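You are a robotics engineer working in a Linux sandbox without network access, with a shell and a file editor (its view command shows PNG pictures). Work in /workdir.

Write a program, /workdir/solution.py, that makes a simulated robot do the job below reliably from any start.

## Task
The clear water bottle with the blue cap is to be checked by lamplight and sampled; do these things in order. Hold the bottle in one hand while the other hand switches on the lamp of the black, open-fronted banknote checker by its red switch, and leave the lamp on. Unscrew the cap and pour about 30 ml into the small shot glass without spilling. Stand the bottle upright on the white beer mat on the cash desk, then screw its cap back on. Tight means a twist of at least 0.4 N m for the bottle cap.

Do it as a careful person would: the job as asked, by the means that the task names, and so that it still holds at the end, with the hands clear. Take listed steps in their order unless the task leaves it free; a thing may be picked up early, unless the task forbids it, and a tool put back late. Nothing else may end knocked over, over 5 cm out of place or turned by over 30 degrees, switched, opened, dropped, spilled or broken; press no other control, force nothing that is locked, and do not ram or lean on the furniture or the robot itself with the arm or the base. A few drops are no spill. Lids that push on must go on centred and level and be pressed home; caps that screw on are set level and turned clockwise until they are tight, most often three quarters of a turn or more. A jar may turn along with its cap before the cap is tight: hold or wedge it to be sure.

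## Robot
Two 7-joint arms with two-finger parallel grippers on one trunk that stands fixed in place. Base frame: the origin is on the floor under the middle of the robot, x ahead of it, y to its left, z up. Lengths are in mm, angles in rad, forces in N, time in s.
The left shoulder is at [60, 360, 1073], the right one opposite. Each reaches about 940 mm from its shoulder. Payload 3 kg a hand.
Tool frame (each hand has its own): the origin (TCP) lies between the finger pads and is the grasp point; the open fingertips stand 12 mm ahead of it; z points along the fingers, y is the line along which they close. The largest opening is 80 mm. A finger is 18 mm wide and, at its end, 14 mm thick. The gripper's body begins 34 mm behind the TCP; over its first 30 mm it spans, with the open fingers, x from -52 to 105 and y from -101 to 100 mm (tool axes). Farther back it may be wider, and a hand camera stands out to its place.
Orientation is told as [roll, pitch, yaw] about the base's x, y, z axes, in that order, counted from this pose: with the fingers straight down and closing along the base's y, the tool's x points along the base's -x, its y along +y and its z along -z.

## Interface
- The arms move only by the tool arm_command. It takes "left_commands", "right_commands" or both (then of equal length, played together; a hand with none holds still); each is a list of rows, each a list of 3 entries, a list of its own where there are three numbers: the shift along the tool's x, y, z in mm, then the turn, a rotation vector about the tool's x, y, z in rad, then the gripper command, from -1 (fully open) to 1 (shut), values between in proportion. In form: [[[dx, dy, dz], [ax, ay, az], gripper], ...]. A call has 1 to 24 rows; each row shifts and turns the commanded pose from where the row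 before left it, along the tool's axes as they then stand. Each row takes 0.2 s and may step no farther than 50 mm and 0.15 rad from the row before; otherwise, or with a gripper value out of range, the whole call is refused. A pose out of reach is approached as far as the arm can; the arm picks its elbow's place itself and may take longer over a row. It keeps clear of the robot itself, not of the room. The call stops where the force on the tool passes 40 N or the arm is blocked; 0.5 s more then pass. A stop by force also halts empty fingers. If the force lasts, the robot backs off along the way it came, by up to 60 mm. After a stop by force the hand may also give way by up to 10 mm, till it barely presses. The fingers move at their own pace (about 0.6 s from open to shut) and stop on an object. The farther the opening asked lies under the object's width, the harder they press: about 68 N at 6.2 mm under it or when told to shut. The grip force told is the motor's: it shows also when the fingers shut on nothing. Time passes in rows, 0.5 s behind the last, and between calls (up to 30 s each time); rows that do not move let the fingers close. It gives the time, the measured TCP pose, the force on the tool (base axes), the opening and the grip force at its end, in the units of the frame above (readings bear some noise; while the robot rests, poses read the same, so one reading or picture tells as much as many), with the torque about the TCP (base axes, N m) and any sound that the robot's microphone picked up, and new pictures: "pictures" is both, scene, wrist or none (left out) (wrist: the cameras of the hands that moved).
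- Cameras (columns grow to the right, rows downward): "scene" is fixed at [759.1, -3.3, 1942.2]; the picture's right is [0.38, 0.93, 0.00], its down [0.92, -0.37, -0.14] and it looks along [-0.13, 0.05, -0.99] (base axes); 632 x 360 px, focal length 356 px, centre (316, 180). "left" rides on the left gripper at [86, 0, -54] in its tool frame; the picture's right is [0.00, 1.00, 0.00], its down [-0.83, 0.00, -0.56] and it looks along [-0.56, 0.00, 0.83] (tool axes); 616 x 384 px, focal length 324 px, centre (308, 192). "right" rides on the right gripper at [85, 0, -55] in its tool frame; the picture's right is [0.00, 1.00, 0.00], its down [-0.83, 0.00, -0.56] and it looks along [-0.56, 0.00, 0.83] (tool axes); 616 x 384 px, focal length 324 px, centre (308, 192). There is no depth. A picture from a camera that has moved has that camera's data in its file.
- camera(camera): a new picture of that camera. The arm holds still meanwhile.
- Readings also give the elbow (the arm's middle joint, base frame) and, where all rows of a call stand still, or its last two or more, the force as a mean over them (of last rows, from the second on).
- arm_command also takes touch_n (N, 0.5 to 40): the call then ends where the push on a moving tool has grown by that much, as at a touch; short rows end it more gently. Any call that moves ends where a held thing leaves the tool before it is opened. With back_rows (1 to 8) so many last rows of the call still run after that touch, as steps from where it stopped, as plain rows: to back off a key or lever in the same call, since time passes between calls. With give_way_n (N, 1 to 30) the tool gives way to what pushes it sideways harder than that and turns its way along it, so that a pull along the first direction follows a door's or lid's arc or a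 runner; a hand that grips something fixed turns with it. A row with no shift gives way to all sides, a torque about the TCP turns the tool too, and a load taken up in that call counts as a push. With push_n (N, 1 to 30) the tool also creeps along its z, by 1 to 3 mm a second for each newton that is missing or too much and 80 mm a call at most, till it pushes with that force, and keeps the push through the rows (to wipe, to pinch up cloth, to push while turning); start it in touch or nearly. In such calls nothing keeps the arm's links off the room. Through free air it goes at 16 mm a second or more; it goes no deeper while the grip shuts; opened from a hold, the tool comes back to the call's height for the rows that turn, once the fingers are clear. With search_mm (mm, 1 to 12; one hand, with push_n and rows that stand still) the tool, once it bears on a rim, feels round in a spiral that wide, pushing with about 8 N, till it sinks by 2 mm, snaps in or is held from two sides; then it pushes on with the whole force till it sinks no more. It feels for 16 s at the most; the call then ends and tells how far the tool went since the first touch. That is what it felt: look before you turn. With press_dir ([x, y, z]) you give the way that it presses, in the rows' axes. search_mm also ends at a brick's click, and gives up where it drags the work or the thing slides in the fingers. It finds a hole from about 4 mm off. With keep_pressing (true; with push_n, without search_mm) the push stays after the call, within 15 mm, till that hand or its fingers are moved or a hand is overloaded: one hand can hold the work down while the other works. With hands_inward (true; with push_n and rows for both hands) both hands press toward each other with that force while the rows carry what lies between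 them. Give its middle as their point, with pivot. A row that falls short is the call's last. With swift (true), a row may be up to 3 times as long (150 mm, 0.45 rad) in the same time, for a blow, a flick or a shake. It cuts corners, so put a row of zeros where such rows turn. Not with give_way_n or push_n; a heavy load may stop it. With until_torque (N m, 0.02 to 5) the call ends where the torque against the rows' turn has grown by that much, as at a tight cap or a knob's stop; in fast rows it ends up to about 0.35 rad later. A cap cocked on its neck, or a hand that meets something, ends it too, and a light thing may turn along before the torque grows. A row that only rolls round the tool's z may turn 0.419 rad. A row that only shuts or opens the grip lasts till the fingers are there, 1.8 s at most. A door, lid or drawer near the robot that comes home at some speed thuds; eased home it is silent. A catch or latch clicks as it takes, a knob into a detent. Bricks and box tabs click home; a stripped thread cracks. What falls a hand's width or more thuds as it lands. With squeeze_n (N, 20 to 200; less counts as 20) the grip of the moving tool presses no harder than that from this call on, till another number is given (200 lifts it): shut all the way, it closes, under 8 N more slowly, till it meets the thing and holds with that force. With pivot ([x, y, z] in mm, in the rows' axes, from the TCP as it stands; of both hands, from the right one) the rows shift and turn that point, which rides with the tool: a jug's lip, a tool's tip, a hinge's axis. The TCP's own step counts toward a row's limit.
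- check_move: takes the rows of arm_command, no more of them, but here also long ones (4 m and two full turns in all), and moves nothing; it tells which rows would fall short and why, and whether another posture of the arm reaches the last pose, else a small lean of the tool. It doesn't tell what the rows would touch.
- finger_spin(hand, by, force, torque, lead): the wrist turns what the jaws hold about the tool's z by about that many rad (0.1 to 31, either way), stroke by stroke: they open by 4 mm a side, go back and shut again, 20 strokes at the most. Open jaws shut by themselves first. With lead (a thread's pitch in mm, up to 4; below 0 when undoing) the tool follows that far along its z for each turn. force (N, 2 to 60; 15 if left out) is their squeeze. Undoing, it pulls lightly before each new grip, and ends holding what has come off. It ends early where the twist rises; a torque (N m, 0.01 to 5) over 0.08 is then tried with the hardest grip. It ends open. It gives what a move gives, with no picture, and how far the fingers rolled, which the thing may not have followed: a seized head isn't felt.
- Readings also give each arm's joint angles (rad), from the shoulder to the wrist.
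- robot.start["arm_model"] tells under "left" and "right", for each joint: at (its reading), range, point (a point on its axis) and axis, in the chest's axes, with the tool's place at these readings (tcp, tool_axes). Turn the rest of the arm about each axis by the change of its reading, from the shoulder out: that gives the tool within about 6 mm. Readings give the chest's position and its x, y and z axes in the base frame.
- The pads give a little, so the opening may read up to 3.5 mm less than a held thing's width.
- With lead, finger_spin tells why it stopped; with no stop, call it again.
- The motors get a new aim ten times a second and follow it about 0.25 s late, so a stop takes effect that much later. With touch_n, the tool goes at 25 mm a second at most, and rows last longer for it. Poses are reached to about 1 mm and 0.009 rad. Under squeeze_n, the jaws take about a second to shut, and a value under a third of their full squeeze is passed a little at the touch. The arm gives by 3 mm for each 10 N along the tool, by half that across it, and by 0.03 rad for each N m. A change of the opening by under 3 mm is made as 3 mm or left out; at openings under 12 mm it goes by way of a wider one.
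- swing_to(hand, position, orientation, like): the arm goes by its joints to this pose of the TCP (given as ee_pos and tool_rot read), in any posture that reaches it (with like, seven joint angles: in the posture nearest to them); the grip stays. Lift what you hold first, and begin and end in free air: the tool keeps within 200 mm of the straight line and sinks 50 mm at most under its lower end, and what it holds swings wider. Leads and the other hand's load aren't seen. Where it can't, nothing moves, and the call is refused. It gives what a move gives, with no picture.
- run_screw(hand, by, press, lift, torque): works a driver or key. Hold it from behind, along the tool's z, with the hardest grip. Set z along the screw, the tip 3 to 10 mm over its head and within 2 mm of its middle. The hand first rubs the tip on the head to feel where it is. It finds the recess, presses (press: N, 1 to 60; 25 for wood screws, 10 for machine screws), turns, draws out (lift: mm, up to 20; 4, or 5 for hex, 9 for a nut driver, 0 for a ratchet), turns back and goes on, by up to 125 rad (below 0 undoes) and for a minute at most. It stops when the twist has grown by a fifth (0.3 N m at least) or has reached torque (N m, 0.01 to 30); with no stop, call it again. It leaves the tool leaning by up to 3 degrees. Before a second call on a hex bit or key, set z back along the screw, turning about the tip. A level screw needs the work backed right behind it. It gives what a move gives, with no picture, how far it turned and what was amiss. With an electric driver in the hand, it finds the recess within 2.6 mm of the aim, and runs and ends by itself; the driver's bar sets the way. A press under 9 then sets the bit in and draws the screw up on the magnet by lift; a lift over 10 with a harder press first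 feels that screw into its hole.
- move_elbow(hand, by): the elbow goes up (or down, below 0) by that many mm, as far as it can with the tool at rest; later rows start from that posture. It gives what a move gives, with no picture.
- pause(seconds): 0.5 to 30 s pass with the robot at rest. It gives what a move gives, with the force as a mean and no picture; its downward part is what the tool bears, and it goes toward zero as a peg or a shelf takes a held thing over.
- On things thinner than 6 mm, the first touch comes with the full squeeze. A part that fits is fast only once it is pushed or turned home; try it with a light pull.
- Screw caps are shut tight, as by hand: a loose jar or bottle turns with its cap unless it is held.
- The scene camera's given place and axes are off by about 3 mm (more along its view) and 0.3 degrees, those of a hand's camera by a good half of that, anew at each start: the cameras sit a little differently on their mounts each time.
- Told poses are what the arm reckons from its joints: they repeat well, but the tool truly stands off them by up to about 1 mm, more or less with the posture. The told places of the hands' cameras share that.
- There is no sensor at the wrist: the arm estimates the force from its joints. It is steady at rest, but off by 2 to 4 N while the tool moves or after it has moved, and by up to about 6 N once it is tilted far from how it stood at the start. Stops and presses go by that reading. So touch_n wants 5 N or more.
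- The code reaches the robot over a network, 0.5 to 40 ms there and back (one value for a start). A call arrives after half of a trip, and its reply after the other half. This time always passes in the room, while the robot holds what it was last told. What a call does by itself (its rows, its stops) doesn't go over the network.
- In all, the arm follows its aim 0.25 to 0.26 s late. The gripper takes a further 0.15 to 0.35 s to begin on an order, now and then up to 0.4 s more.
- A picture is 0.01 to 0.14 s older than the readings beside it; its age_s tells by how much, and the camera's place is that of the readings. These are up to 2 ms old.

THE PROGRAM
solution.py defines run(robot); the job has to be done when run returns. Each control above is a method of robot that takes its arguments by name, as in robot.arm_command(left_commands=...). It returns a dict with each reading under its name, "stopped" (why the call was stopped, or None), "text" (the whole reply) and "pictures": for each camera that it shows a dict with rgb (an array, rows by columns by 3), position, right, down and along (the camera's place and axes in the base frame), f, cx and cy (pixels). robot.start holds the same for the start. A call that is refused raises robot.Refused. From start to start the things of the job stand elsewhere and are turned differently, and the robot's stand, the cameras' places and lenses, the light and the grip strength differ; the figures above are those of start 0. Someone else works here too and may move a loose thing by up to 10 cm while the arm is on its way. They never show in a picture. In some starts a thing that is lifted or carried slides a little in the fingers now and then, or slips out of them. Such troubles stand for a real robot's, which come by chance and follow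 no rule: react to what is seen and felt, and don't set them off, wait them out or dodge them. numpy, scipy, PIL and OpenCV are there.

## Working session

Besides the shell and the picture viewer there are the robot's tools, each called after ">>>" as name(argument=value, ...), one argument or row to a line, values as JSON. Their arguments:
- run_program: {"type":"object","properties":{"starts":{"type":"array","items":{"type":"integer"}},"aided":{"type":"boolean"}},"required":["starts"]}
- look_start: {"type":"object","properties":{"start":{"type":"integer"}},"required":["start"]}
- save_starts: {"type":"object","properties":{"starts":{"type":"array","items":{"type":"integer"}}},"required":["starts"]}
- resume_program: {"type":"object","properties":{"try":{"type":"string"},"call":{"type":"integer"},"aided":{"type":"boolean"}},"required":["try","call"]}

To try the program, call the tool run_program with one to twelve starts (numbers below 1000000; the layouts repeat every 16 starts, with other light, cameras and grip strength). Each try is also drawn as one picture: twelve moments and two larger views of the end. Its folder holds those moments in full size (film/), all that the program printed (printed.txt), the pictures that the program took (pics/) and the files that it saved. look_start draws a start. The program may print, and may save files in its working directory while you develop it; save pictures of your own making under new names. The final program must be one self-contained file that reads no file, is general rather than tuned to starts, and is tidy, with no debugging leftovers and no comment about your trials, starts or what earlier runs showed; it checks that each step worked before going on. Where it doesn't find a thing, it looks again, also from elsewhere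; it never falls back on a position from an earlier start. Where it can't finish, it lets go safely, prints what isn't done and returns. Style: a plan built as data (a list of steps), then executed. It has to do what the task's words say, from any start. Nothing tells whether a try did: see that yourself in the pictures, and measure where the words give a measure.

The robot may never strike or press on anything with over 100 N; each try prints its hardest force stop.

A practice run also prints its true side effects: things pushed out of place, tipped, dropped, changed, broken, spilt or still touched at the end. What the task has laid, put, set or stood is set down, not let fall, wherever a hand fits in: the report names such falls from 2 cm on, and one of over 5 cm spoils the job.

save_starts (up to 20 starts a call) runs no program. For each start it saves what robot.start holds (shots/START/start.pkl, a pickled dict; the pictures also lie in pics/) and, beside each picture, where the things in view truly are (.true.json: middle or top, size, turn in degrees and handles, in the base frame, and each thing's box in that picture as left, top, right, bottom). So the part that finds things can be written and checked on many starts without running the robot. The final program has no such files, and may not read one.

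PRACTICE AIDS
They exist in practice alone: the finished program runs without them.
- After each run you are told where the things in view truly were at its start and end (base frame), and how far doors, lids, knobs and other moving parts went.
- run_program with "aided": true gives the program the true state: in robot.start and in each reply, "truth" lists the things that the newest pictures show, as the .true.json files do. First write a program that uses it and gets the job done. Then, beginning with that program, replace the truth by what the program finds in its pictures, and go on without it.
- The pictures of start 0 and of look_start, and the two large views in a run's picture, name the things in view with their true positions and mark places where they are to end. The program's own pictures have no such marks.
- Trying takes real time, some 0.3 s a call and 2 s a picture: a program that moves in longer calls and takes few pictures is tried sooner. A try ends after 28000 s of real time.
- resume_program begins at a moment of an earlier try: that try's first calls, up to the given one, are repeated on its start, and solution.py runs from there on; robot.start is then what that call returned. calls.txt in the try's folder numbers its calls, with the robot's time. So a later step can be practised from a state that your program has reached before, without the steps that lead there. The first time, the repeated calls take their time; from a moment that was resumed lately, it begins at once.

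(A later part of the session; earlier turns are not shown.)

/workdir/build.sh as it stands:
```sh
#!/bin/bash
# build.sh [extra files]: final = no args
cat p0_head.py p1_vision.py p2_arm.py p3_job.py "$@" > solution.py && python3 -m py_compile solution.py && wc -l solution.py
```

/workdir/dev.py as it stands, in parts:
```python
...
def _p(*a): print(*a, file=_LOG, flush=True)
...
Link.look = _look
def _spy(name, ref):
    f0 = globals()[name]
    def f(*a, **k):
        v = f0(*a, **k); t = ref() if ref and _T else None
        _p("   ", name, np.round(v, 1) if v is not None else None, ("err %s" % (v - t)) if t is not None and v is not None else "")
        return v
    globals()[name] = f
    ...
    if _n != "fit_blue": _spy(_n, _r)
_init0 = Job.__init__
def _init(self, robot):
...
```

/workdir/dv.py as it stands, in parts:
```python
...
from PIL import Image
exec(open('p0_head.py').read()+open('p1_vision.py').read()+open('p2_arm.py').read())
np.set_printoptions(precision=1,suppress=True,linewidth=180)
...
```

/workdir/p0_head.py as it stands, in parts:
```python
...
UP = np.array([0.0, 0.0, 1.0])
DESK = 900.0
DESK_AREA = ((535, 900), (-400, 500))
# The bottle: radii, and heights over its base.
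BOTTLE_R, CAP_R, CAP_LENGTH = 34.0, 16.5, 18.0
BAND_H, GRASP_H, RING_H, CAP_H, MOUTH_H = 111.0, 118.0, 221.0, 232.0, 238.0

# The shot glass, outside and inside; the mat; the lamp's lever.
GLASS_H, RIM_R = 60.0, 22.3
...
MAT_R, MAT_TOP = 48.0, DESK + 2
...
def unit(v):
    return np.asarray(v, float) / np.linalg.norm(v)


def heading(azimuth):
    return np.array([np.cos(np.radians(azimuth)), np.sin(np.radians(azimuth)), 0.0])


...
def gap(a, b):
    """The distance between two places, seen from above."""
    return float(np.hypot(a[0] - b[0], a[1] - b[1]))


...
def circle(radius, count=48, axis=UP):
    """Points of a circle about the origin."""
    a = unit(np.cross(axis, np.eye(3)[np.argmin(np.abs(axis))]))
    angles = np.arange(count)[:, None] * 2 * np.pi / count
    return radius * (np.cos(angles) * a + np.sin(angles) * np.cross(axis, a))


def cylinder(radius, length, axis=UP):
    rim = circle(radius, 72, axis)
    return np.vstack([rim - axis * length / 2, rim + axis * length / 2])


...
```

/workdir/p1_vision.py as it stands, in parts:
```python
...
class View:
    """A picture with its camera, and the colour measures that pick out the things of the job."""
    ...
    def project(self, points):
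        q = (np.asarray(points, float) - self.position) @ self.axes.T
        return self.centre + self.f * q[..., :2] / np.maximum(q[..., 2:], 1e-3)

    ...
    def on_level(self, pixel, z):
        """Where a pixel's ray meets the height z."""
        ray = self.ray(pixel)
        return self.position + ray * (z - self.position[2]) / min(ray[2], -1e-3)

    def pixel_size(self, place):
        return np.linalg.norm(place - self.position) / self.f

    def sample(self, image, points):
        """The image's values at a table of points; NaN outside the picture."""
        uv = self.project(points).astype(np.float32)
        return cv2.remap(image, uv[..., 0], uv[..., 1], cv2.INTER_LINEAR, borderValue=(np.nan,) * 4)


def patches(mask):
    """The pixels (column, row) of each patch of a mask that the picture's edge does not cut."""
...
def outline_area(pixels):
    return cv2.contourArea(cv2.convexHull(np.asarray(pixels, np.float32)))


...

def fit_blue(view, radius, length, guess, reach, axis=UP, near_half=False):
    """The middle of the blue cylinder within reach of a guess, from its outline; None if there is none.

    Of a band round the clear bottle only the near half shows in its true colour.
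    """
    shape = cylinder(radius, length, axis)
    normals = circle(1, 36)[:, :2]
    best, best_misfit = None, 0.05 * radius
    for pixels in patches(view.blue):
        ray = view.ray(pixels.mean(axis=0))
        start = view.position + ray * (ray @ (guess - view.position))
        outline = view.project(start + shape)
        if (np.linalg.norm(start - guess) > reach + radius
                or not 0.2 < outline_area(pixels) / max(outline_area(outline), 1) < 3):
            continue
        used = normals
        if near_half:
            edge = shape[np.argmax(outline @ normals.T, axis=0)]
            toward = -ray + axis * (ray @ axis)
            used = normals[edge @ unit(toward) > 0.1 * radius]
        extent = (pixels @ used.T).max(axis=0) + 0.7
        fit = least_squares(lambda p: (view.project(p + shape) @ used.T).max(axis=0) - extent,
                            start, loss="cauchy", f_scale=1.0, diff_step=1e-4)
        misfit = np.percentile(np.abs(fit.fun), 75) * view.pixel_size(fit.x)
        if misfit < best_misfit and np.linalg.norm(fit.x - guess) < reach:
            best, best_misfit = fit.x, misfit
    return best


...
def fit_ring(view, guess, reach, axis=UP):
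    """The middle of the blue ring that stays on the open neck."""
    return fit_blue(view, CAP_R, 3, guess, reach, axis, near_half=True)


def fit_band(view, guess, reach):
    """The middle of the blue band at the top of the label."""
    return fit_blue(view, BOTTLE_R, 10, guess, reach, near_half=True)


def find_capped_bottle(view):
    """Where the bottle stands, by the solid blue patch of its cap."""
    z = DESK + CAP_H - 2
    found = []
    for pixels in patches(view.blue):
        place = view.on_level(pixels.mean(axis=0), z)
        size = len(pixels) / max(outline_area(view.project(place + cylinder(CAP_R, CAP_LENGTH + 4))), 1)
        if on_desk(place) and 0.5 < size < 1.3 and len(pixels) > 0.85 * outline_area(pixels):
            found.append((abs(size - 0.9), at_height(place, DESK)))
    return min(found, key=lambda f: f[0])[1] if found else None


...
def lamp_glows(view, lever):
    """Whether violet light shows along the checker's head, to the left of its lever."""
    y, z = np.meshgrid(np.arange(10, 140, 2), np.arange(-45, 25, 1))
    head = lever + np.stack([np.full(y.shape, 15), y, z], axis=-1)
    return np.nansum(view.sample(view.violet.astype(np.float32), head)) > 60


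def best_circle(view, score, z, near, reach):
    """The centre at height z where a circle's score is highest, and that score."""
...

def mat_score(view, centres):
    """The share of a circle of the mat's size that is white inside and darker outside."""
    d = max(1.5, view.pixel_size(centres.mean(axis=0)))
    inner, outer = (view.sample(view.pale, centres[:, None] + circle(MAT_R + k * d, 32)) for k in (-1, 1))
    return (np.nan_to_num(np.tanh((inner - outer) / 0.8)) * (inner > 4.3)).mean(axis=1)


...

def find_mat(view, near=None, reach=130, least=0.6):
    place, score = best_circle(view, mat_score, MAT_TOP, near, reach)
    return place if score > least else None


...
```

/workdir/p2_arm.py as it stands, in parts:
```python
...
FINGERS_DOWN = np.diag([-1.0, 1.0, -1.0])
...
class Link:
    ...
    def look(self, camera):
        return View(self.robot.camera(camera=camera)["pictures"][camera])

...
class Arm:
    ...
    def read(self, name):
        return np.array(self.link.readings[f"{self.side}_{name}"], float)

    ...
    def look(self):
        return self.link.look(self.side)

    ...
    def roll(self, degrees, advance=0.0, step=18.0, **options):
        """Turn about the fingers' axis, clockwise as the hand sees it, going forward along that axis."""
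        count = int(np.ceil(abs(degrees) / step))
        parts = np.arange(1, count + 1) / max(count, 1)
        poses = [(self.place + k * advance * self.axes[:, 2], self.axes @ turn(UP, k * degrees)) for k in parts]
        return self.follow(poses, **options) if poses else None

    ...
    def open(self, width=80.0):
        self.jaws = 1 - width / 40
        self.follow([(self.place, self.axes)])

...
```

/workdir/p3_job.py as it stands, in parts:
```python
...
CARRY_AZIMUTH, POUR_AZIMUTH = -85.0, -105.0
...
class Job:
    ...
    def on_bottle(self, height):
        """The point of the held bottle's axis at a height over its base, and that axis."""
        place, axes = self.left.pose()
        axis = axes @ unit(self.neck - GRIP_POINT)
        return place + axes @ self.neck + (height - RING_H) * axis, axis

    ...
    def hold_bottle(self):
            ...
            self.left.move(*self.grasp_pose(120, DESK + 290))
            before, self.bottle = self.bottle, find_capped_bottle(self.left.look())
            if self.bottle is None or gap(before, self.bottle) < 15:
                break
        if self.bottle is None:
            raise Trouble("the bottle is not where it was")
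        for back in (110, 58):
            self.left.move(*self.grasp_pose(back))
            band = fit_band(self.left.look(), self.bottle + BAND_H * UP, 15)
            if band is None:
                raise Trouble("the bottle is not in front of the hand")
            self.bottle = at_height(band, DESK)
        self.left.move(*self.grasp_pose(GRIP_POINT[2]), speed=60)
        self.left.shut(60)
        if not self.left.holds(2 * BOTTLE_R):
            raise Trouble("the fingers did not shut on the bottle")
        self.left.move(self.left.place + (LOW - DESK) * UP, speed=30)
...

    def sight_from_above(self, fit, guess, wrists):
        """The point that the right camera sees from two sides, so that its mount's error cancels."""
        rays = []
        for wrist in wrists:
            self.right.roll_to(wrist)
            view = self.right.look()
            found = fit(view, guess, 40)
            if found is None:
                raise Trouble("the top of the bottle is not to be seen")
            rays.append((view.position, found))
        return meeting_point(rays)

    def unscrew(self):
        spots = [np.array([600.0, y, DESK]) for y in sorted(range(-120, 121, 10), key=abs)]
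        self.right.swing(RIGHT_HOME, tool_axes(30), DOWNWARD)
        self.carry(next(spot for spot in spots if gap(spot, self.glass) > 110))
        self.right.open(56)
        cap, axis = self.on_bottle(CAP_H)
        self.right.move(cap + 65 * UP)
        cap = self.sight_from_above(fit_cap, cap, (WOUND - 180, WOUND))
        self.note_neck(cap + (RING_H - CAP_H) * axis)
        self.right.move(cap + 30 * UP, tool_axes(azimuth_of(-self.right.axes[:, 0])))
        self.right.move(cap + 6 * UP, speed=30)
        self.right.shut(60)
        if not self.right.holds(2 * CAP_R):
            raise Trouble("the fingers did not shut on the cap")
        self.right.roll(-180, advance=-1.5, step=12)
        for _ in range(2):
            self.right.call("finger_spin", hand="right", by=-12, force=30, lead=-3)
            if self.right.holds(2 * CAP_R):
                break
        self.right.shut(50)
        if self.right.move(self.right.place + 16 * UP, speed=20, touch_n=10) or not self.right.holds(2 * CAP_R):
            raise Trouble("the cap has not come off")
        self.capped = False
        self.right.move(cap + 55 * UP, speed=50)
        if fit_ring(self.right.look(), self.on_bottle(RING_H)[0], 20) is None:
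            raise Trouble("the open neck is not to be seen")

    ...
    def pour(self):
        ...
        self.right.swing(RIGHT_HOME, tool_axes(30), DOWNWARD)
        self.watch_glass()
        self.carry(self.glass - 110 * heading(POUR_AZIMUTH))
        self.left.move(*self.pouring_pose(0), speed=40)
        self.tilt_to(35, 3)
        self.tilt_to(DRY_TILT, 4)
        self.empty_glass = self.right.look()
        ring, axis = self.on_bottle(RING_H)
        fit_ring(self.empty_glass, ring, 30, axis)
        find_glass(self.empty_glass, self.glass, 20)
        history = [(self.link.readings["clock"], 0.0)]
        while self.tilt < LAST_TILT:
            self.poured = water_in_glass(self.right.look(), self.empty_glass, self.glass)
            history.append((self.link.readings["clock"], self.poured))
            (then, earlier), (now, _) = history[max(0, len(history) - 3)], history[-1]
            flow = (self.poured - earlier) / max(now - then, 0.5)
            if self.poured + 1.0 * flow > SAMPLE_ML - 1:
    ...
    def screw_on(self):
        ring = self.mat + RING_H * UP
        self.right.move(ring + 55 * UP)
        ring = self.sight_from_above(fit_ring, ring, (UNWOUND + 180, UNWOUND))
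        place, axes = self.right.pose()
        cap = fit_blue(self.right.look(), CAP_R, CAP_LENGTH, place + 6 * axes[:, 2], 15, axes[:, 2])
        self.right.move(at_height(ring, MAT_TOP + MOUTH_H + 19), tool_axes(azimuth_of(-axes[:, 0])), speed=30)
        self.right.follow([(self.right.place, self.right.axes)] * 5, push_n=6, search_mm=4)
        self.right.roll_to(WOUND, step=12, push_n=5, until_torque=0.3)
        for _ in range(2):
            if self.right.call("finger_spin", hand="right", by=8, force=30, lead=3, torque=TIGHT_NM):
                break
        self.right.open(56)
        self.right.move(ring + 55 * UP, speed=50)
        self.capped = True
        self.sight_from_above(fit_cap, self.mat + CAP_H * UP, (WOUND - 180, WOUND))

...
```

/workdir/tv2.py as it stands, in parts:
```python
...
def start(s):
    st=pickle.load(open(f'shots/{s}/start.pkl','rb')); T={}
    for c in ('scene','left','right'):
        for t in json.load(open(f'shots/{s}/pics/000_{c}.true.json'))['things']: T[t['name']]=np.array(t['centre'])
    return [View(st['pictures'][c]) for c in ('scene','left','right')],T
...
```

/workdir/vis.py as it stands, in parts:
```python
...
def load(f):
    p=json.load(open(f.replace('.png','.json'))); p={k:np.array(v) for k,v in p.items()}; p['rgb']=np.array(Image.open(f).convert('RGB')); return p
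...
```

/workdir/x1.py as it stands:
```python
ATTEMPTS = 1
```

View /workdir/v/m5.png

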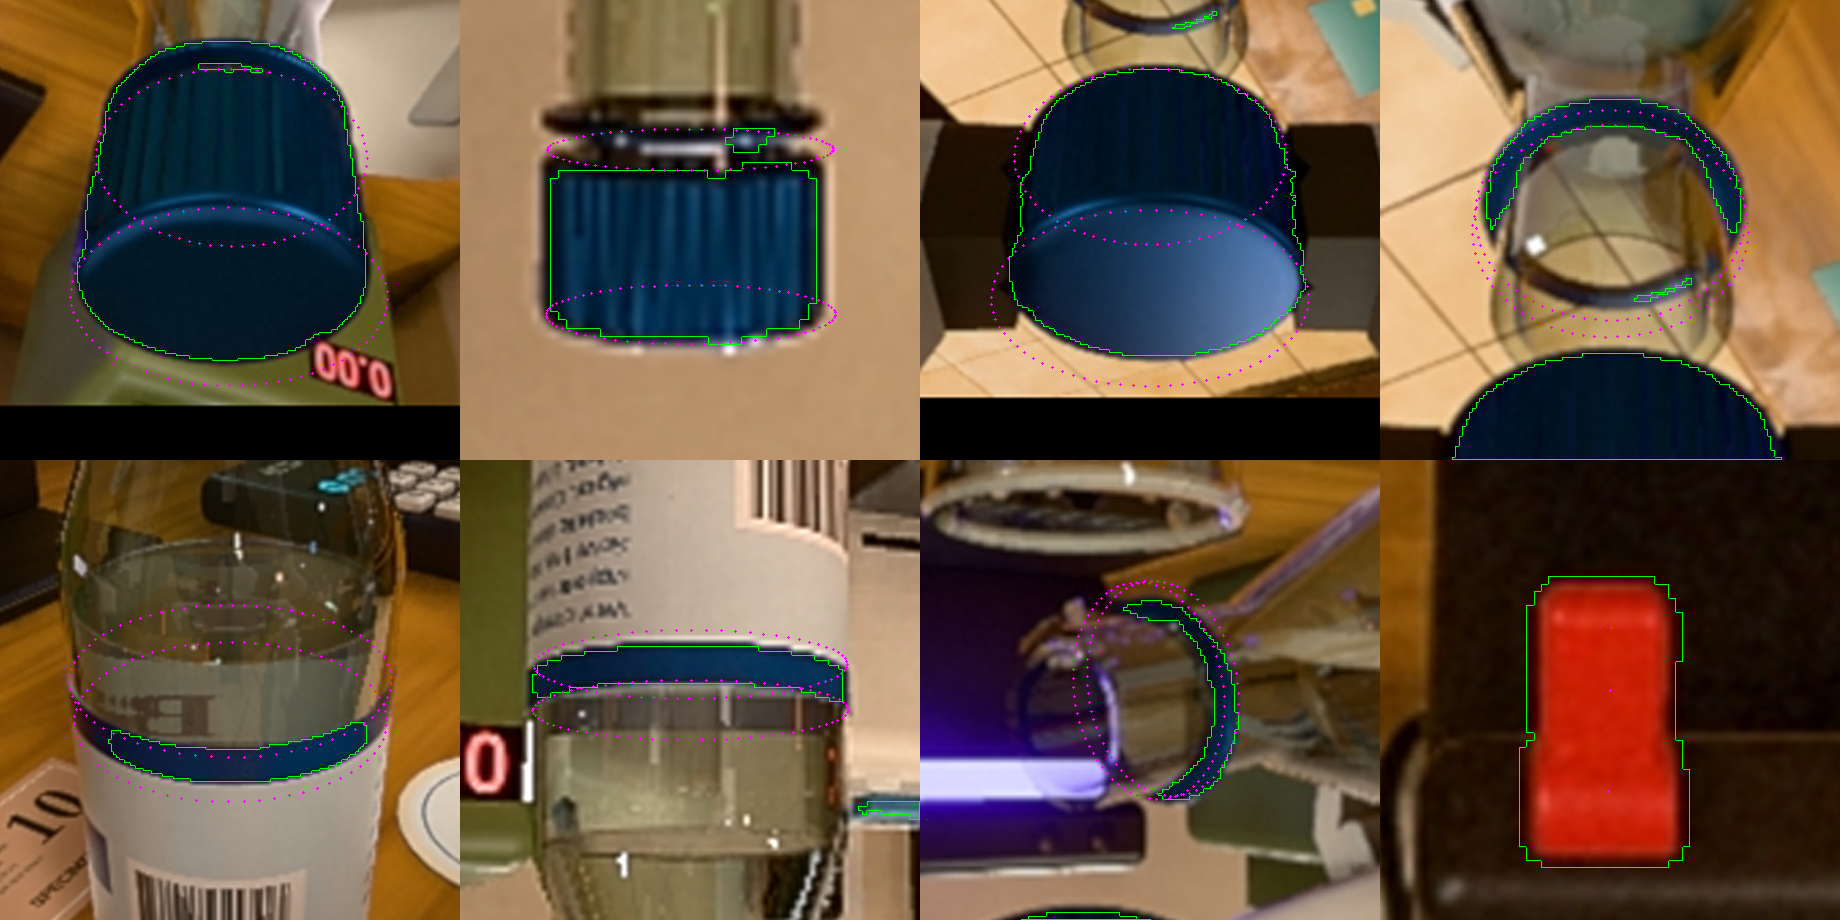

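```bash
cd /workdir && python3 - <<'E'
import re
s=open('p0_head.py').read()
s=s.replace('''BOTTLE_R, CAP_R, CAP_LENGTH = 34.0, 16.5, 18.0
BAND_H, GRASP_H, RING_H, CAP_H, MOUTH_H = 111.0, 118.0, 221.0, 232.0, 238.0
''','''BOTTLE_R, CAP_R = 34.0, 16.2
BAND_H, GRASP_H, RING_H, CAP_H, MOUTH_H = 113.0, 118.0, 221.0, 232.0, 238.0

# Its blue parts, as circles (radius, height over the part's middle): the label's band, the ring that
# stays on the neck, the cap alone, and the cap with that ring below it.
BAND = ((BOTTLE_R, -4), (BOTTLE_R, 4))
RING = ((CAP_R, -1), (CAP_R, 1))
LOOSE_CAP = ((CAP_R, -7.5), (CAP_R, 6.5), (15, 8))
SHUT_CAP = ((CAP_R, -12), (CAP_R, 6.5), (15, 8))
''')
s=s.replace('''def cylinder(radius, length, axis=UP):
    rim = circle(radius, 72, axis)
    return np.vstack([rim - axis * length / 2, rim + axis * length / 2])
''','''def body(profile, axis=UP):
    """Points of a turned body about the origin."""
    return np.vstack([circle(radius, 72, axis) + height * axis for radius, height in profile])
''')
open('p0_head.py','w').write(s)
s=open('p1_vision.py').read()
a=s.index('def fit_blue'); b=s.index('def find_capped_bottle')
s=s[:a]+'''def fit_blue(view, profile, guess, reach, axis=UP, plane=LEVEL):
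    """The middle of a blue part, from its outline, within reach of a guess and in a plane through it.

    Of a band or ring round the clear bottle only the near side shows in its true colour.
    """
    shape = body(profile, axis)
    radius = profile[0][0]
    used = circle(1, 48)[:, :2]
    outline = view.project(guess + shape)
    if profile in (BAND, RING):
        toward = view.position - guess
        edge = shape[np.argmax(outline @ used.T, axis=0)]
        used = used[edge @ unit(toward - axis * (toward @ axis)) > 0.5 * radius]
    best, best_misfit = None, 0.04 * radius
    for pixels in patches(view.blue):
        if not 0.1 < outline_area(pixels) / max(outline_area(outline), 1) < 2:
            continue
        extent = (pixels @ used.T).max(axis=0) + 0.8

        def misfit(shift):
            return (view.project(guess + shift @ plane + shape) @ used.T).max(axis=0) - extent

        fit = least_squares(misfit, least_squares(misfit, [0.1, 0.1]).x, loss="cauchy")
        error = np.percentile(np.abs(fit.fun), 70) * view.pixel_size(guess)
        if error < best_misfit and np.linalg.norm(fit.x) < reach:
            best, best_misfit = guess + fit.x @ plane, error
    return best


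'''+s[b:]
s=s.replace('''    z = DESK + CAP_H - 2
''','').replace('place = view.on_level(pixels.mean(axis=0), z)\n        size = len(pixels) / max(outline_area(view.project(place + cylinder(CAP_R, CAP_LENGTH + 4))), 1)','place = view.on_level(pixels.mean(axis=0), DESK + CAP_H)\n        size = len(pixels) / max(outline_area(view.project(place + body(LOOSE_CAP))), 1)').replace('0.5 < size < 1.3','0.5 < size < 1.5').replace('abs(size - 0.9)','abs(size - 1)')
a=s.index('def mat_score'); b=s.index('def find_mat')
s=s[:a]+'''def across_circles(view, centres, radius, offsets):
    """The paleness on level circles, some pixels outside (or inside) of each of their points."""
    uv = view.project(centres[:, None] + circle(radius, 32))
    along = np.roll(uv, -1, axis=1) - np.roll(uv, 1, axis=1)
    outward = along[..., ::-1] * [-1, 1] / (np.linalg.norm(along, axis=2, keepdims=True) + 1e-9)
    return [view.at_pixels(view.pale, uv + offset * outward) for offset in offsets]


def mat_score(view, centres):
    """The share of a circle of the mat's size that is white inside and darker outside."""
    d = max(1.2, 1.2 / view.pixel_size(centres.mean(axis=0)))
    inner, outer = across_circles(view, centres, MAT_R, (-d, d))
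    return (np.nan_to_num(np.tanh((inner - outer) / 0.8)) * (inner > 4.3)).mean(axis=1)


def rim_score(view, centres):
    """The share of a circle of the glass rim's size that shows as a thin pale line."""
    d = max(1.6, 2.2 / view.pixel_size(centres.mean(axis=0)))
    inner, line, outer = across_circles(view, centres, RIM_R, (-d, 0, d))
    return np.nan_to_num(np.tanh((line - np.maximum(inner, outer)) / 0.3)).clip(-0.3, 1).mean(axis=1)


'''+s[b:]
s=s.replace('''    def sample(self, image, points):
        """The image's values at a table of points; NaN outside the picture."""
        uv = self.project(points).astype(np.float32)
        return cv2.remap(image, uv[..., 0], uv[..., 1], cv2.INTER_LINEAR, borderValue=(np.nan,) * 4)
''','''    @staticmethod
    def at_pixels(image, uv):
        """The image's values at a table of pixels; NaN outside the picture."""
        return cv2.remap(image, uv.astype(np.float32), None, cv2.INTER_LINEAR, borderValue=(np.nan,) * 4)

    def sample(self, image, points):
        return self.at_pixels(image, self.project(points))
''')
open('p1_vision.py','w').write(s)
s=open('p0_head.py').read()
s=s.replace('DESK = 900.0','LEVEL = np.eye(3)[:2]\nDESK = 900.0')
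open('p0_head.py','w').write(s)
s=open('p3_job.py').read()
s=s.replace('fit_band(self.left.look(), self.bottle + BAND_H * UP, 15)','fit_blue(self.left.look(), BAND, self.bottle + BAND_H * UP, 15)')
s=s.replace('def sight_from_above(self, fit, guess, wrists)','def sight_from_above(self, part, guess, wrists)').replace('found = fit(view, guess, 40)','found = fit_blue(view, part, guess, 40)')
s=s.replace('sight_from_above(fit_cap','sight_from_above(SHUT_CAP').replace('sight_from_above(fit_ring','sight_from_above(RING')
s=s.replace('fit_ring(self.right.look(), self.on_bottle(RING_H)[0], 20)','fit_blue(self.right.look(), RING, self.on_bottle(RING_H)[0], 20)')
s=s.replace('fit_ring(self.empty_glass, ring, 30, axis)','fit_blue(self.empty_glass, RING, ring, 30, axis, np.array([heading(POUR_AZIMUTH), UP]))')
s=s.replace('fit_blue(self.right.look(), CAP_R, CAP_LENGTH, place + 6 * axes[:, 2], 15, axes[:, 2])','fit_blue(self.right.look(), LOOSE_CAP, place + 6 * axes[:, 2], 15, -axes[:, 2])')
open('p3_job.py','w').write(s)
s=open('dev.py').read()
a=s.index('def _spy'); b=s.index('_init0 =')
s=s[:a]+'''_FALLBACK = True
def _spy(name, ref):
    f0 = globals()[name]
    def f(*a, **k):
        v = f0(*a, **k); t = ref(a) if ref and _T else None
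        tag = {BAND: "BAND", RING: "RING", SHUT_CAP: "SHUT", LOOSE_CAP: "LOOSE"}[a[1]] if name == "fit_blue" else ""
        _p("   ", name, tag, np.round(v, 1) if v is not None else None, ("err %s" % (v - t)) if t is not None and v is not None else "")
        if _FALLBACK and t is not None and _N[0] and (v is None or gap(v, t) > 12):
            _p("    !! FALLBACK"); return t
        return v
    globals()[name] = f
def _c(n, dz=0): return lambda a: (np.array(_T[n]["centre"]) + [0, 0, dz]) if n in _T else None
def _blue(a):
    if a[1] in (SHUT_CAP, LOOSE_CAP): return _c("bottle cap")(a)
    c = _c("water bottle")(a)
    return None if c is None else c + (a[4] if len(a) > 4 else UP) * ((RING_H if a[1] is RING else BAND_H) - 119)
for _n, _r in dict(find_capped_bottle=_c("water bottle", -119), fit_blue=_blue, find_lever=_c("note checker power switch"), find_mat=_c("beer mat", 1), find_glass=_c("shot glass", -30),
                   water_in_glass=None, lamp_glows=None, meeting_point=None).items(): _spy(_n, _r)
'''+s[b:]
open('dev.py','w').write(s)
E
cat > tv3.py <<'E'
from dv import *
from tv2 import start
def P(f):
    p,t,r=pickle.load(open('runs/'+f+'.pkl','rb')); return View(p),{x['name']:np.array(x['centre']) for x in t or []},r
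for f in ['003_start0/c1','003_start0/c2']:
    v,T,r=P(f); c=T['bottle cap']; print(f,c,fit_blue(v,SHUT_CAP,c+[5,5,0],40))
for f in ['004_start0/u1','004_start0/u2']:
    v,T,r=P(f); c=T['water bottle']+[0,0,102]; print(f,c,fit_blue(v,RING,c+[5,5,0],30),T['bottle cap'],fit_blue(v,LOOSE_CAP,T['bottle cap'],15))
v=View(load('runs/003_start0/pics/003_left.png')); print(fit_blue(v,BAND,np.array([649,156,1013.]),15))
e,T,r=P('007_start0/g0'); gl=np.array([698,-93,900.]); print(best_circle(e,rim_score,960,gl,20))
for n in ['t0','p4','end2']:
    v,T,r=P('007_start0/'+n); R=Rotation.from_euler('xyz',r['left_tool_rot']).as_matrix()@FINGERS_DOWN; ring=r['left_ee_pos']+R@[103,0,3]
    print(n,water_in_glass(v,e,gl),ring,fit_blue(v,RING,ring,30,R[:,0],np.array([heading(-105),UP])))
for s in range(16):
    st=pickle.load(open(f'shots/{s}/start.pkl','rb')); T={}
    for c in ('scene','left','right'):
        for t in json.load(open(f'shots/{s}/pics/000_{c}.true.json'))['things']: T[t['name']]=np.array(t['centre'])
    V=[View(st['pictures'][c]) for c in ('right','left','scene')]
    print(s,[[None if (p:=f(v)) is None else round(gap(p,T[n])) for v in V] for f,n in ((find_capped_bottle,'water bottle'),(find_glass,'shot glass'),(find_mat,'beer mat'),(find_lever,'note checker power switch'))],[bool(lamp_glows(v,T['note checker power switch'])) for v in V])
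E
python3 tv3.py
```

```text
003_start0/c1 [ 621.   28. 1174.] [ 623.2    28.21 1174.  ]
003_start0/c2 [ 621.   28. 1175.] [ 619.79   26.38 1175.  ]
004_start0/u1 [ 620.   28. 1163.] [ 621.29   30.11 1163.  ] [ 620.   29. 1209.] [ 621.66   30.33 1209.  ]
004_start0/u2 [ 621.   27. 1163.] [ 621.84   29.7  1163.  ] [ 620.   29. 1233.] [ 621.59   30.66 1233.  ]
[ 649.49  154.7  1013.  ]
(array([700., -93., 960.]), np.float32(0.8787554))
t0 12.658155587811914 [701.05 -80.03 985.95] [701.02 -80.14 988.18]
p4 36.26432029824427 [701.36 -79.99 986.74] [701.23 -80.47 989.14]
end2 39.060959789148676 [701.55 -80.47 985.62] [701.72 -79.84 987.74]
0 [[4, 5, 12], [2, 5, 11], [3, 4, 12], [9, 14, 11]] [False, False, False]
1 [[None, 5, 3], [2, None, 2], [1, None, 2], [10, None, 5]] [False, False, False]
2 [[None, None, 3], [2, 3, 3], [2, 2, 4], [12, None, 7]] [False, False, False]
3 [[1, 4, 7], [1, 4, 10], [0, 5, 9], [7, None, 16]] [False, False, False]
4 [[None, 1, 1], [3, 2, 2], [3, 2, 2], [5, None, 5]] [False, False, False]
5 [[None, 1, 3], [2, 2, None], [2, 2, 4], [7, None, 2]] [False, False, False]
6 [[None, 1, 10], [2, 3, 11], [2, 3, 10], [11, None, 5]] [False, False, False]
7 [[None, 4, 6], [1, 4, 9], [2, 5, 9], [10, None, 7]] [False, False, False]
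8 [[None, 3, 4], [0, None, 6], [0, 1, 6], [8, None, 10]] [False, False, False]
9 [[None, 3, 1], [0, None, 4], [0, 4, 4], [7, None, 6]] [False, False, False]
10 [[None, 4, 9], [5, 7, 6], [4, 5, 6], [18, None, 9]] [False, False, False]
11 [[None, 3, 4], [2, 6, 6], [3, 5, 7], [5, None, 3]] [False, False, False]
12 [[None, 1, 5], [2, None, 2], [3, 4, 3], [7, None, 5]] [False, False, False]
13 [[None, 2, 4], [3, None, None], [2, 5, 5], [9, None, 7]] [False, False, False]
14 [[None, 3, 6], [1, 4, 6], [1, None, 6], [9, None, 4]] [False, False, False]
15 [[None, 1, 3], [5, 4, 6], [4, 2, 6], [15, 9, 9]] [False, False, False]
```

```bash
cd /workdir && ./build.sh dev.py x1.py
```

```text
832 solution.py
```

>>> run_program(
  starts=[0],
  aided=true,
)

```text
start 0: the program crashed; ended at 21 s after 15 calls; force stops 0; side effects: water bottle is still touched; picture: runs/009_start0/film.png
truly, at the start (base frame, mm): water bottle middle [649.0, 156.0, 1019.0], turned 84.0 degrees; note checker power switch middle [959.0, -100.0, 1021.0], turned to -25.0 degrees (shut -25.0, open 25.0); shot glass middle [678.0, -129.0, 930.0], turned 59.0 degrees; beer mat middle [613.0, 19.0, 901.0], turned 118.0 degrees; bottle cap middle [649.0, 156.0, 1132.0], turned 84.0 degrees
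truly, at the end (base frame, mm): water bottle middle [758.0, 51.0, 1043.0], turned 73.0 degrees; note checker power switch middle [959.0, -100.0, 1021.0], turned to -25.0 degrees (shut -25.0, open 25.0); shot glass middle [678.0, -129.0, 930.0], turned 59.0 degrees; beer mat middle [613.0, 19.0, 901.0], turned 118.0 degrees; bottle cap middle [759.0, 50.0, 1156.0], turned 73.0 degrees; banknote middle [770.0, -10.0, 900.0], its own corners [[742.0, 58.0, 900.0], [730.0, -72.0, 900.0], [798.0, -78.0, 901.0], [810.0, 52.0, 900.0]], 100% lying open; banknote without a foil stripe middle [750.0, 150.0, 900.0], its own corners [[709.0, 211.0, 900.0], [723.0, 82.0, 900.0], [791.0, 89.0, 900.0], [777.0, 218.0, 900.0]], 100% lying open; coin counter crank middle [847.0, 175.0, 945.0], turned to -0.0 degrees (shut 0.0, open 360.0); card terminal 1 key middle [798.0, -201.0, 939.0], slid to -0.0 (shut 0.0, open 3.0); card terminal 4 key middle [771.0, -201.0, 939.0], slid to -0.0 (shut 0.0, open 3.0); note checker middle [970.0, -30.0, 971.0], turned -90.0 degrees; card terminal 2 key middle [798.0, -230.0, 939.0], slid to -0.0 (shut 0.0, open 3.0); card terminal 7 key middle [744.0, -201.0, 939.0], slid to -0.0 (shut 0.0, open 3.0); card terminal 5 key middle [771.0, -230.0, 939.0], slid to -0.0 (shut 0.0, open 3.0); card terminal middle [810.0, -230.0, 917.0], turned -90.0 degrees; card terminal 3 key middle [798.0, -259.0, 939.0], slid to -0.0 (shut 0.0, open 3.0)
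truly, parts that move: note checker power switch turns from -25 (shut) to 25 (open) degrees: -25 at the start, -25 to -25 on the way, -25 at the end; coin counter crank turns from 0 (shut) to 360 (open) degrees: -0 at the start, -0 to -0 on the way, -0 at the end; token drawer slides from 0 (shut) to 336 (open) mm: 0 at the start, 0 to 0 on the way, 0 at the end; card terminal 1 key slides from 0 (shut) to 3 (open) mm: -0 at the start, -0 to -0 on the way, -0 at the end; card terminal 4 key slides from 0 (shut) to 3 (open) mm: -0 at the start, -0 to -0 on the way, -0 at the end; card terminal 2 key slides from 0 (shut) to 3 (open) mm: -0 at the start, -0 to -0 on the way, -0 at the end; card terminal 7 key slides from 0 (shut) to 3 (open) mm: -0 at the start, -0 to -0 on the way, -0 at the end; card terminal 5 key slides from 0 (shut) to 3 (open) mm: -0 at the start, -0 to -0 on the way, -0 at the end
Traceback (most recent call last):
numpy._core._exceptions._UFuncOutputCastingError: Cannot cast ufunc 'multiply' output from dtype('float64') to dtype('bool') with casting rule 'same_kind'

During handling of the above exception, another exception occurred:

Traceback (most recent call last):
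  File "solution.py", line 763, in run
    if not carry_out(job, step):
           ~~~~~~~~~^^^^^^^^^^^
  File "solution.py", line 753, in carry_out
    step.do(job)
    ~~~~~~~^^^^^
  File "solution.py", line 567, in light_lamp
    if lamp_glows(view, self.lever):
       ~~~~~~~~~~^^^^^^^^^^^^^^^^^^
  File "solution.py", line 816, in f
    _p("   ", name, tag, np.round(v, 1) if v is not None else None, ("err %s" % (v - t)) if t is not None and v is not None else "")
                         ~~~~~~~~^^^^^^
numpy._core._exceptions._UFuncOutputCastingError: Cannot cast ufunc 'multiply' output from dtype('float64') to dtype('bool') with casting rule 'same_kind'
```

```bash
cd /workdir && sed -i 's/tag, np.round(v, 1) if v is not None/tag, np.round(np.array(v, float), 1) if v is not None/' dev.py && ./build.sh dev.py x1.py && cat runs/009_start0/log.txt
```

```text
832 solution.py
   true water bottle [649.0, 156.0, 1019.0] tilt 0 yaw 84.0 
   true bottle cap [649.0, 156.0, 1132.0] tilt 0 yaw 84.0 
    find_capped_bottle  [647.6 152.6 900. ] err [-1.4 -3.4  0. ]
    find_glass  [ 680. -129.  900.] err [2. 0. 0.]
    find_mat  [615.5  18.5 902. ] err [ 2.5 -0.5  0. ]
    find_lever  [ 967.6  -99.5 1021. ] err [8.6 0.5 0. ]
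1 t1.2 hold_bottle:509 arm_c l [ 458.7  158.  1357. ] F [ 0.1  0.  -0.1] Tz 0.0 w 80.0 80.0 q [ 0.2 -0.3  0.2  1.6  0.1  1.8  0.4] 
2 t4.1 hold_bottle:516 swing l [ 586.4  255.6 1330.2] F [-0.8 -2.4  0. ] Tz -0.28 w 80.0 80.0 q [ 0.  -0.4 -0.1  2.3  1.7  1.1  1.2] 
3 t5.9 hold_bottle:518 arm_c l [ 587.1  256.1 1189.4] F [0.3 0.9 0.7] Tz -0.53 w 80.0 80.0 q [ 0.1 -0.2 -0.1  2.4  1.8  1.2  0.9] 
4 hold_bottle:519 look left
   true water bottle [649.0, 156.0, 1019.0] tilt 0 yaw 84.0 
   true bottle cap [649.0, 156.0, 1132.0] tilt 0 yaw 84.0 
    find_capped_bottle  [649.1 154.5 900. ] err [ 0.1 -1.5  0. ]
5 t7.9 hold_bottle:525 arm_c l [ 593.   250.  1017.7] F [ 0.2  0.1 -1. ] Tz -0.4 w 80.0 80.0 q [ 0.   0.1 -0.2  2.5  1.9  1.4  0.5] 
6 hold_bottle:526 look left
   true water bottle [649.0, 156.0, 1019.0] tilt 0 yaw 84.0 
   true bottle cap [649.0, 156.0, 1132.0] tilt 0 yaw 84.0 
    fit_blue BAND [ 648.7  154.6 1013. ] err [-0.3 -1.4  0. ]
7 t8.9 hold_bottle:525 arm_c l [ 619.6  204.7 1018. ] F [ 0.4  0.9 -0.5] Tz -0.4 w 80.0 80.0 q [ 0.1  0.2 -0.1  2.4  2.   1.3  0.5] 
8 hold_bottle:526 look left
   true water bottle [649.0, 156.0, 1019.0] tilt 0 yaw 84.0 in hand [ 1.  -0.7 56.9]
   true bottle cap [649.0, 156.0, 1132.0] tilt 0 yaw 84.0 
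    fit_blue BAND None 
    !! FALLBACK
9 t10.5 hold_bottle:530 arm_c l [ 647.8  158.6 1017.5] F [ 0.4  0.1 -0.8] Tz -0.45 w 80.0 80.0 q [ 0.2  0.2 -0.1  2.3  2.1  1.2  0.5] 
10 t11.6 hold_bottle:531 arm_c l [ 647.6  158.5 1017.6] F [ 0.2  0.2 -0.6] Tz -0.47 w 68.8 80.0 q [ 0.2  0.2 -0.1  2.3  2.1  1.2  0.5] 
11 t13.0 hold_bottle:534 arm_c l [ 647.3  159.1 1041.2] F [ 0.7  0.4 -6.2] Tz -0.47 w 68.8 80.0 q [ 0.2  0.2 -0.1  2.3  2.1  1.2  0.6] 
12 t15.5 light_lamp:562 swing r [ 854.  -104.4 1131.2] F [-2.7 -1.4  0.7] Tz -0.03 w 68.8 80.0 q [ 0.8  0.7 -0.6  1.4  0.8  0.4 -0.6] 
13 t19.0 light_lamp:563 arm_c r [ 853.6 -104.5 1131.1] F [-2.6 -0.3  0.7] Tz -0.06 w 68.8 0.0 q [ 0.8  0.7 -0.6  1.4  0.8  0.4 -0.6] 
14 t21.0 light_lamp:564/carry:549 arm_c l [ 756.6   53.4 1041.1] F [-1.4 -0.2 -6. ] Tz -0.22 w 68.8 0.0 q [0.2 0.6 0.  1.7 2.  1.1 0.8] 
15 light_lamp:566 look right
   true water bottle [758.0, 51.0, 1043.0] tilt 0 yaw 73.0 in hand [ 1.9 -0.5  2.7]
   true bottle cap [759.0, 51.0, 1156.0] tilt 0 yaw 73.0 
```

>>> run_program(
  starts=[0],
  aided=true,
)

```text
start 0: the program ran to its end; ended at 254 s after 133 calls; force stops 0; side effects: none; picture: runs/010_start0/film.png
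truly, at the start (base frame, mm): water bottle middle [649.0, 156.0, 1019.0], turned 84.0 degrees; note checker power switch middle [959.0, -100.0, 1021.0], turned to -25.0 degrees (shut -25.0, open 25.0); shot glass middle [678.0, -129.0, 930.0], turned 59.0 degrees; beer mat middle [613.0, 19.0, 901.0], turned 118.0 degrees; bottle cap middle [649.0, 156.0, 1132.0], turned 84.0 degrees
truly, at the end (base frame, mm): water bottle middle [618.0, 20.0, 1021.0], turned 50.0 degrees; note checker power switch middle [959.0, -100.0, 1033.0], turned to 25.0 degrees (shut -25.0, open 25.0); shot glass middle [678.0, -129.0, 930.0], turned 59.0 degrees; beer mat middle [613.0, 19.0, 901.0], turned 118.0 degrees; bottle cap middle [618.0, 20.0, 1134.0], turned 75.0 degrees; ink pad middle [620.0, 280.0, 906.0], turned -90.0 degrees; banknote without a foil stripe middle [750.0, 150.0, 900.0], its own corners [[709.0, 211.0, 900.0], [723.0, 82.0, 900.0], [791.0, 89.0, 900.0], [777.0, 218.0, 900.0]], 100% lying open; coin counter crank middle [847.0, 175.0, 945.0], turned to -0.0 degrees (shut 0.0, open 360.0); banknote middle [770.0, -10.0, 900.0], its own corners [[742.0, 58.0, 900.0], [730.0, -72.0, 900.0], [798.0, -78.0, 901.0], [810.0, 52.0, 900.0]], 100% lying open; payment card middle [610.0, -270.0, 900.0], turned -90.0 degrees; card terminal clear key middle [717.0, -201.0, 939.0], slid to -0.0 (shut 0.0, open 3.0); card terminal 0 key middle [717.0, -230.0, 939.0], slid to -0.0 (shut 0.0, open 3.0); card terminal OK key middle [717.0, -259.0, 939.0], slid to -0.0 (shut 0.0, open 3.0); one-unit coin middle [600.0, 400.0, 901.0], turned -60.0 degrees; brass token middle [640.0, 400.0, 901.0], turned -88.0 degrees; card terminal 7 key middle [744.0, -201.0, 939.0],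 slid to -0.0 (shut 0.0, open 3.0)
truly, parts that move: note checker power switch turns from -25 (shut) to 25 (open) degrees: -25 at the start, -25 to 25 on the way, 25 at the end; coin counter crank turns from 0 (shut) to 360 (open) degrees: -0 at the start, -0 to -0 on the way, -0 at the end; token drawer slides from 0 (shut) to 336 (open) mm: 0 at the start, 0 to 0 on the way, 0 at the end; card terminal 1 key slides from 0 (shut) to 3 (open) mm: -0 at the start, -0 to -0 on the way, -0 at the end; card terminal 4 key slides from 0 (shut) to 3 (open) mm: -0 at the start, -0 to -0 on the way, -0 at the end; card terminal 2 key slides from 0 (shut) to 3 (open) mm: -0 at the start, -0 to -0 on the way, -0 at the end; card terminal 7 key slides from 0 (shut) to 3 (open) mm: -0 at the start, -0 to -0 on the way, -0 at the end; card terminal 5 key slides from 0 (shut) to 3 (open) mm: -0 at the start, -0 to -0 on the way, -0 at the end
poured 30.6 ml
Done.
```

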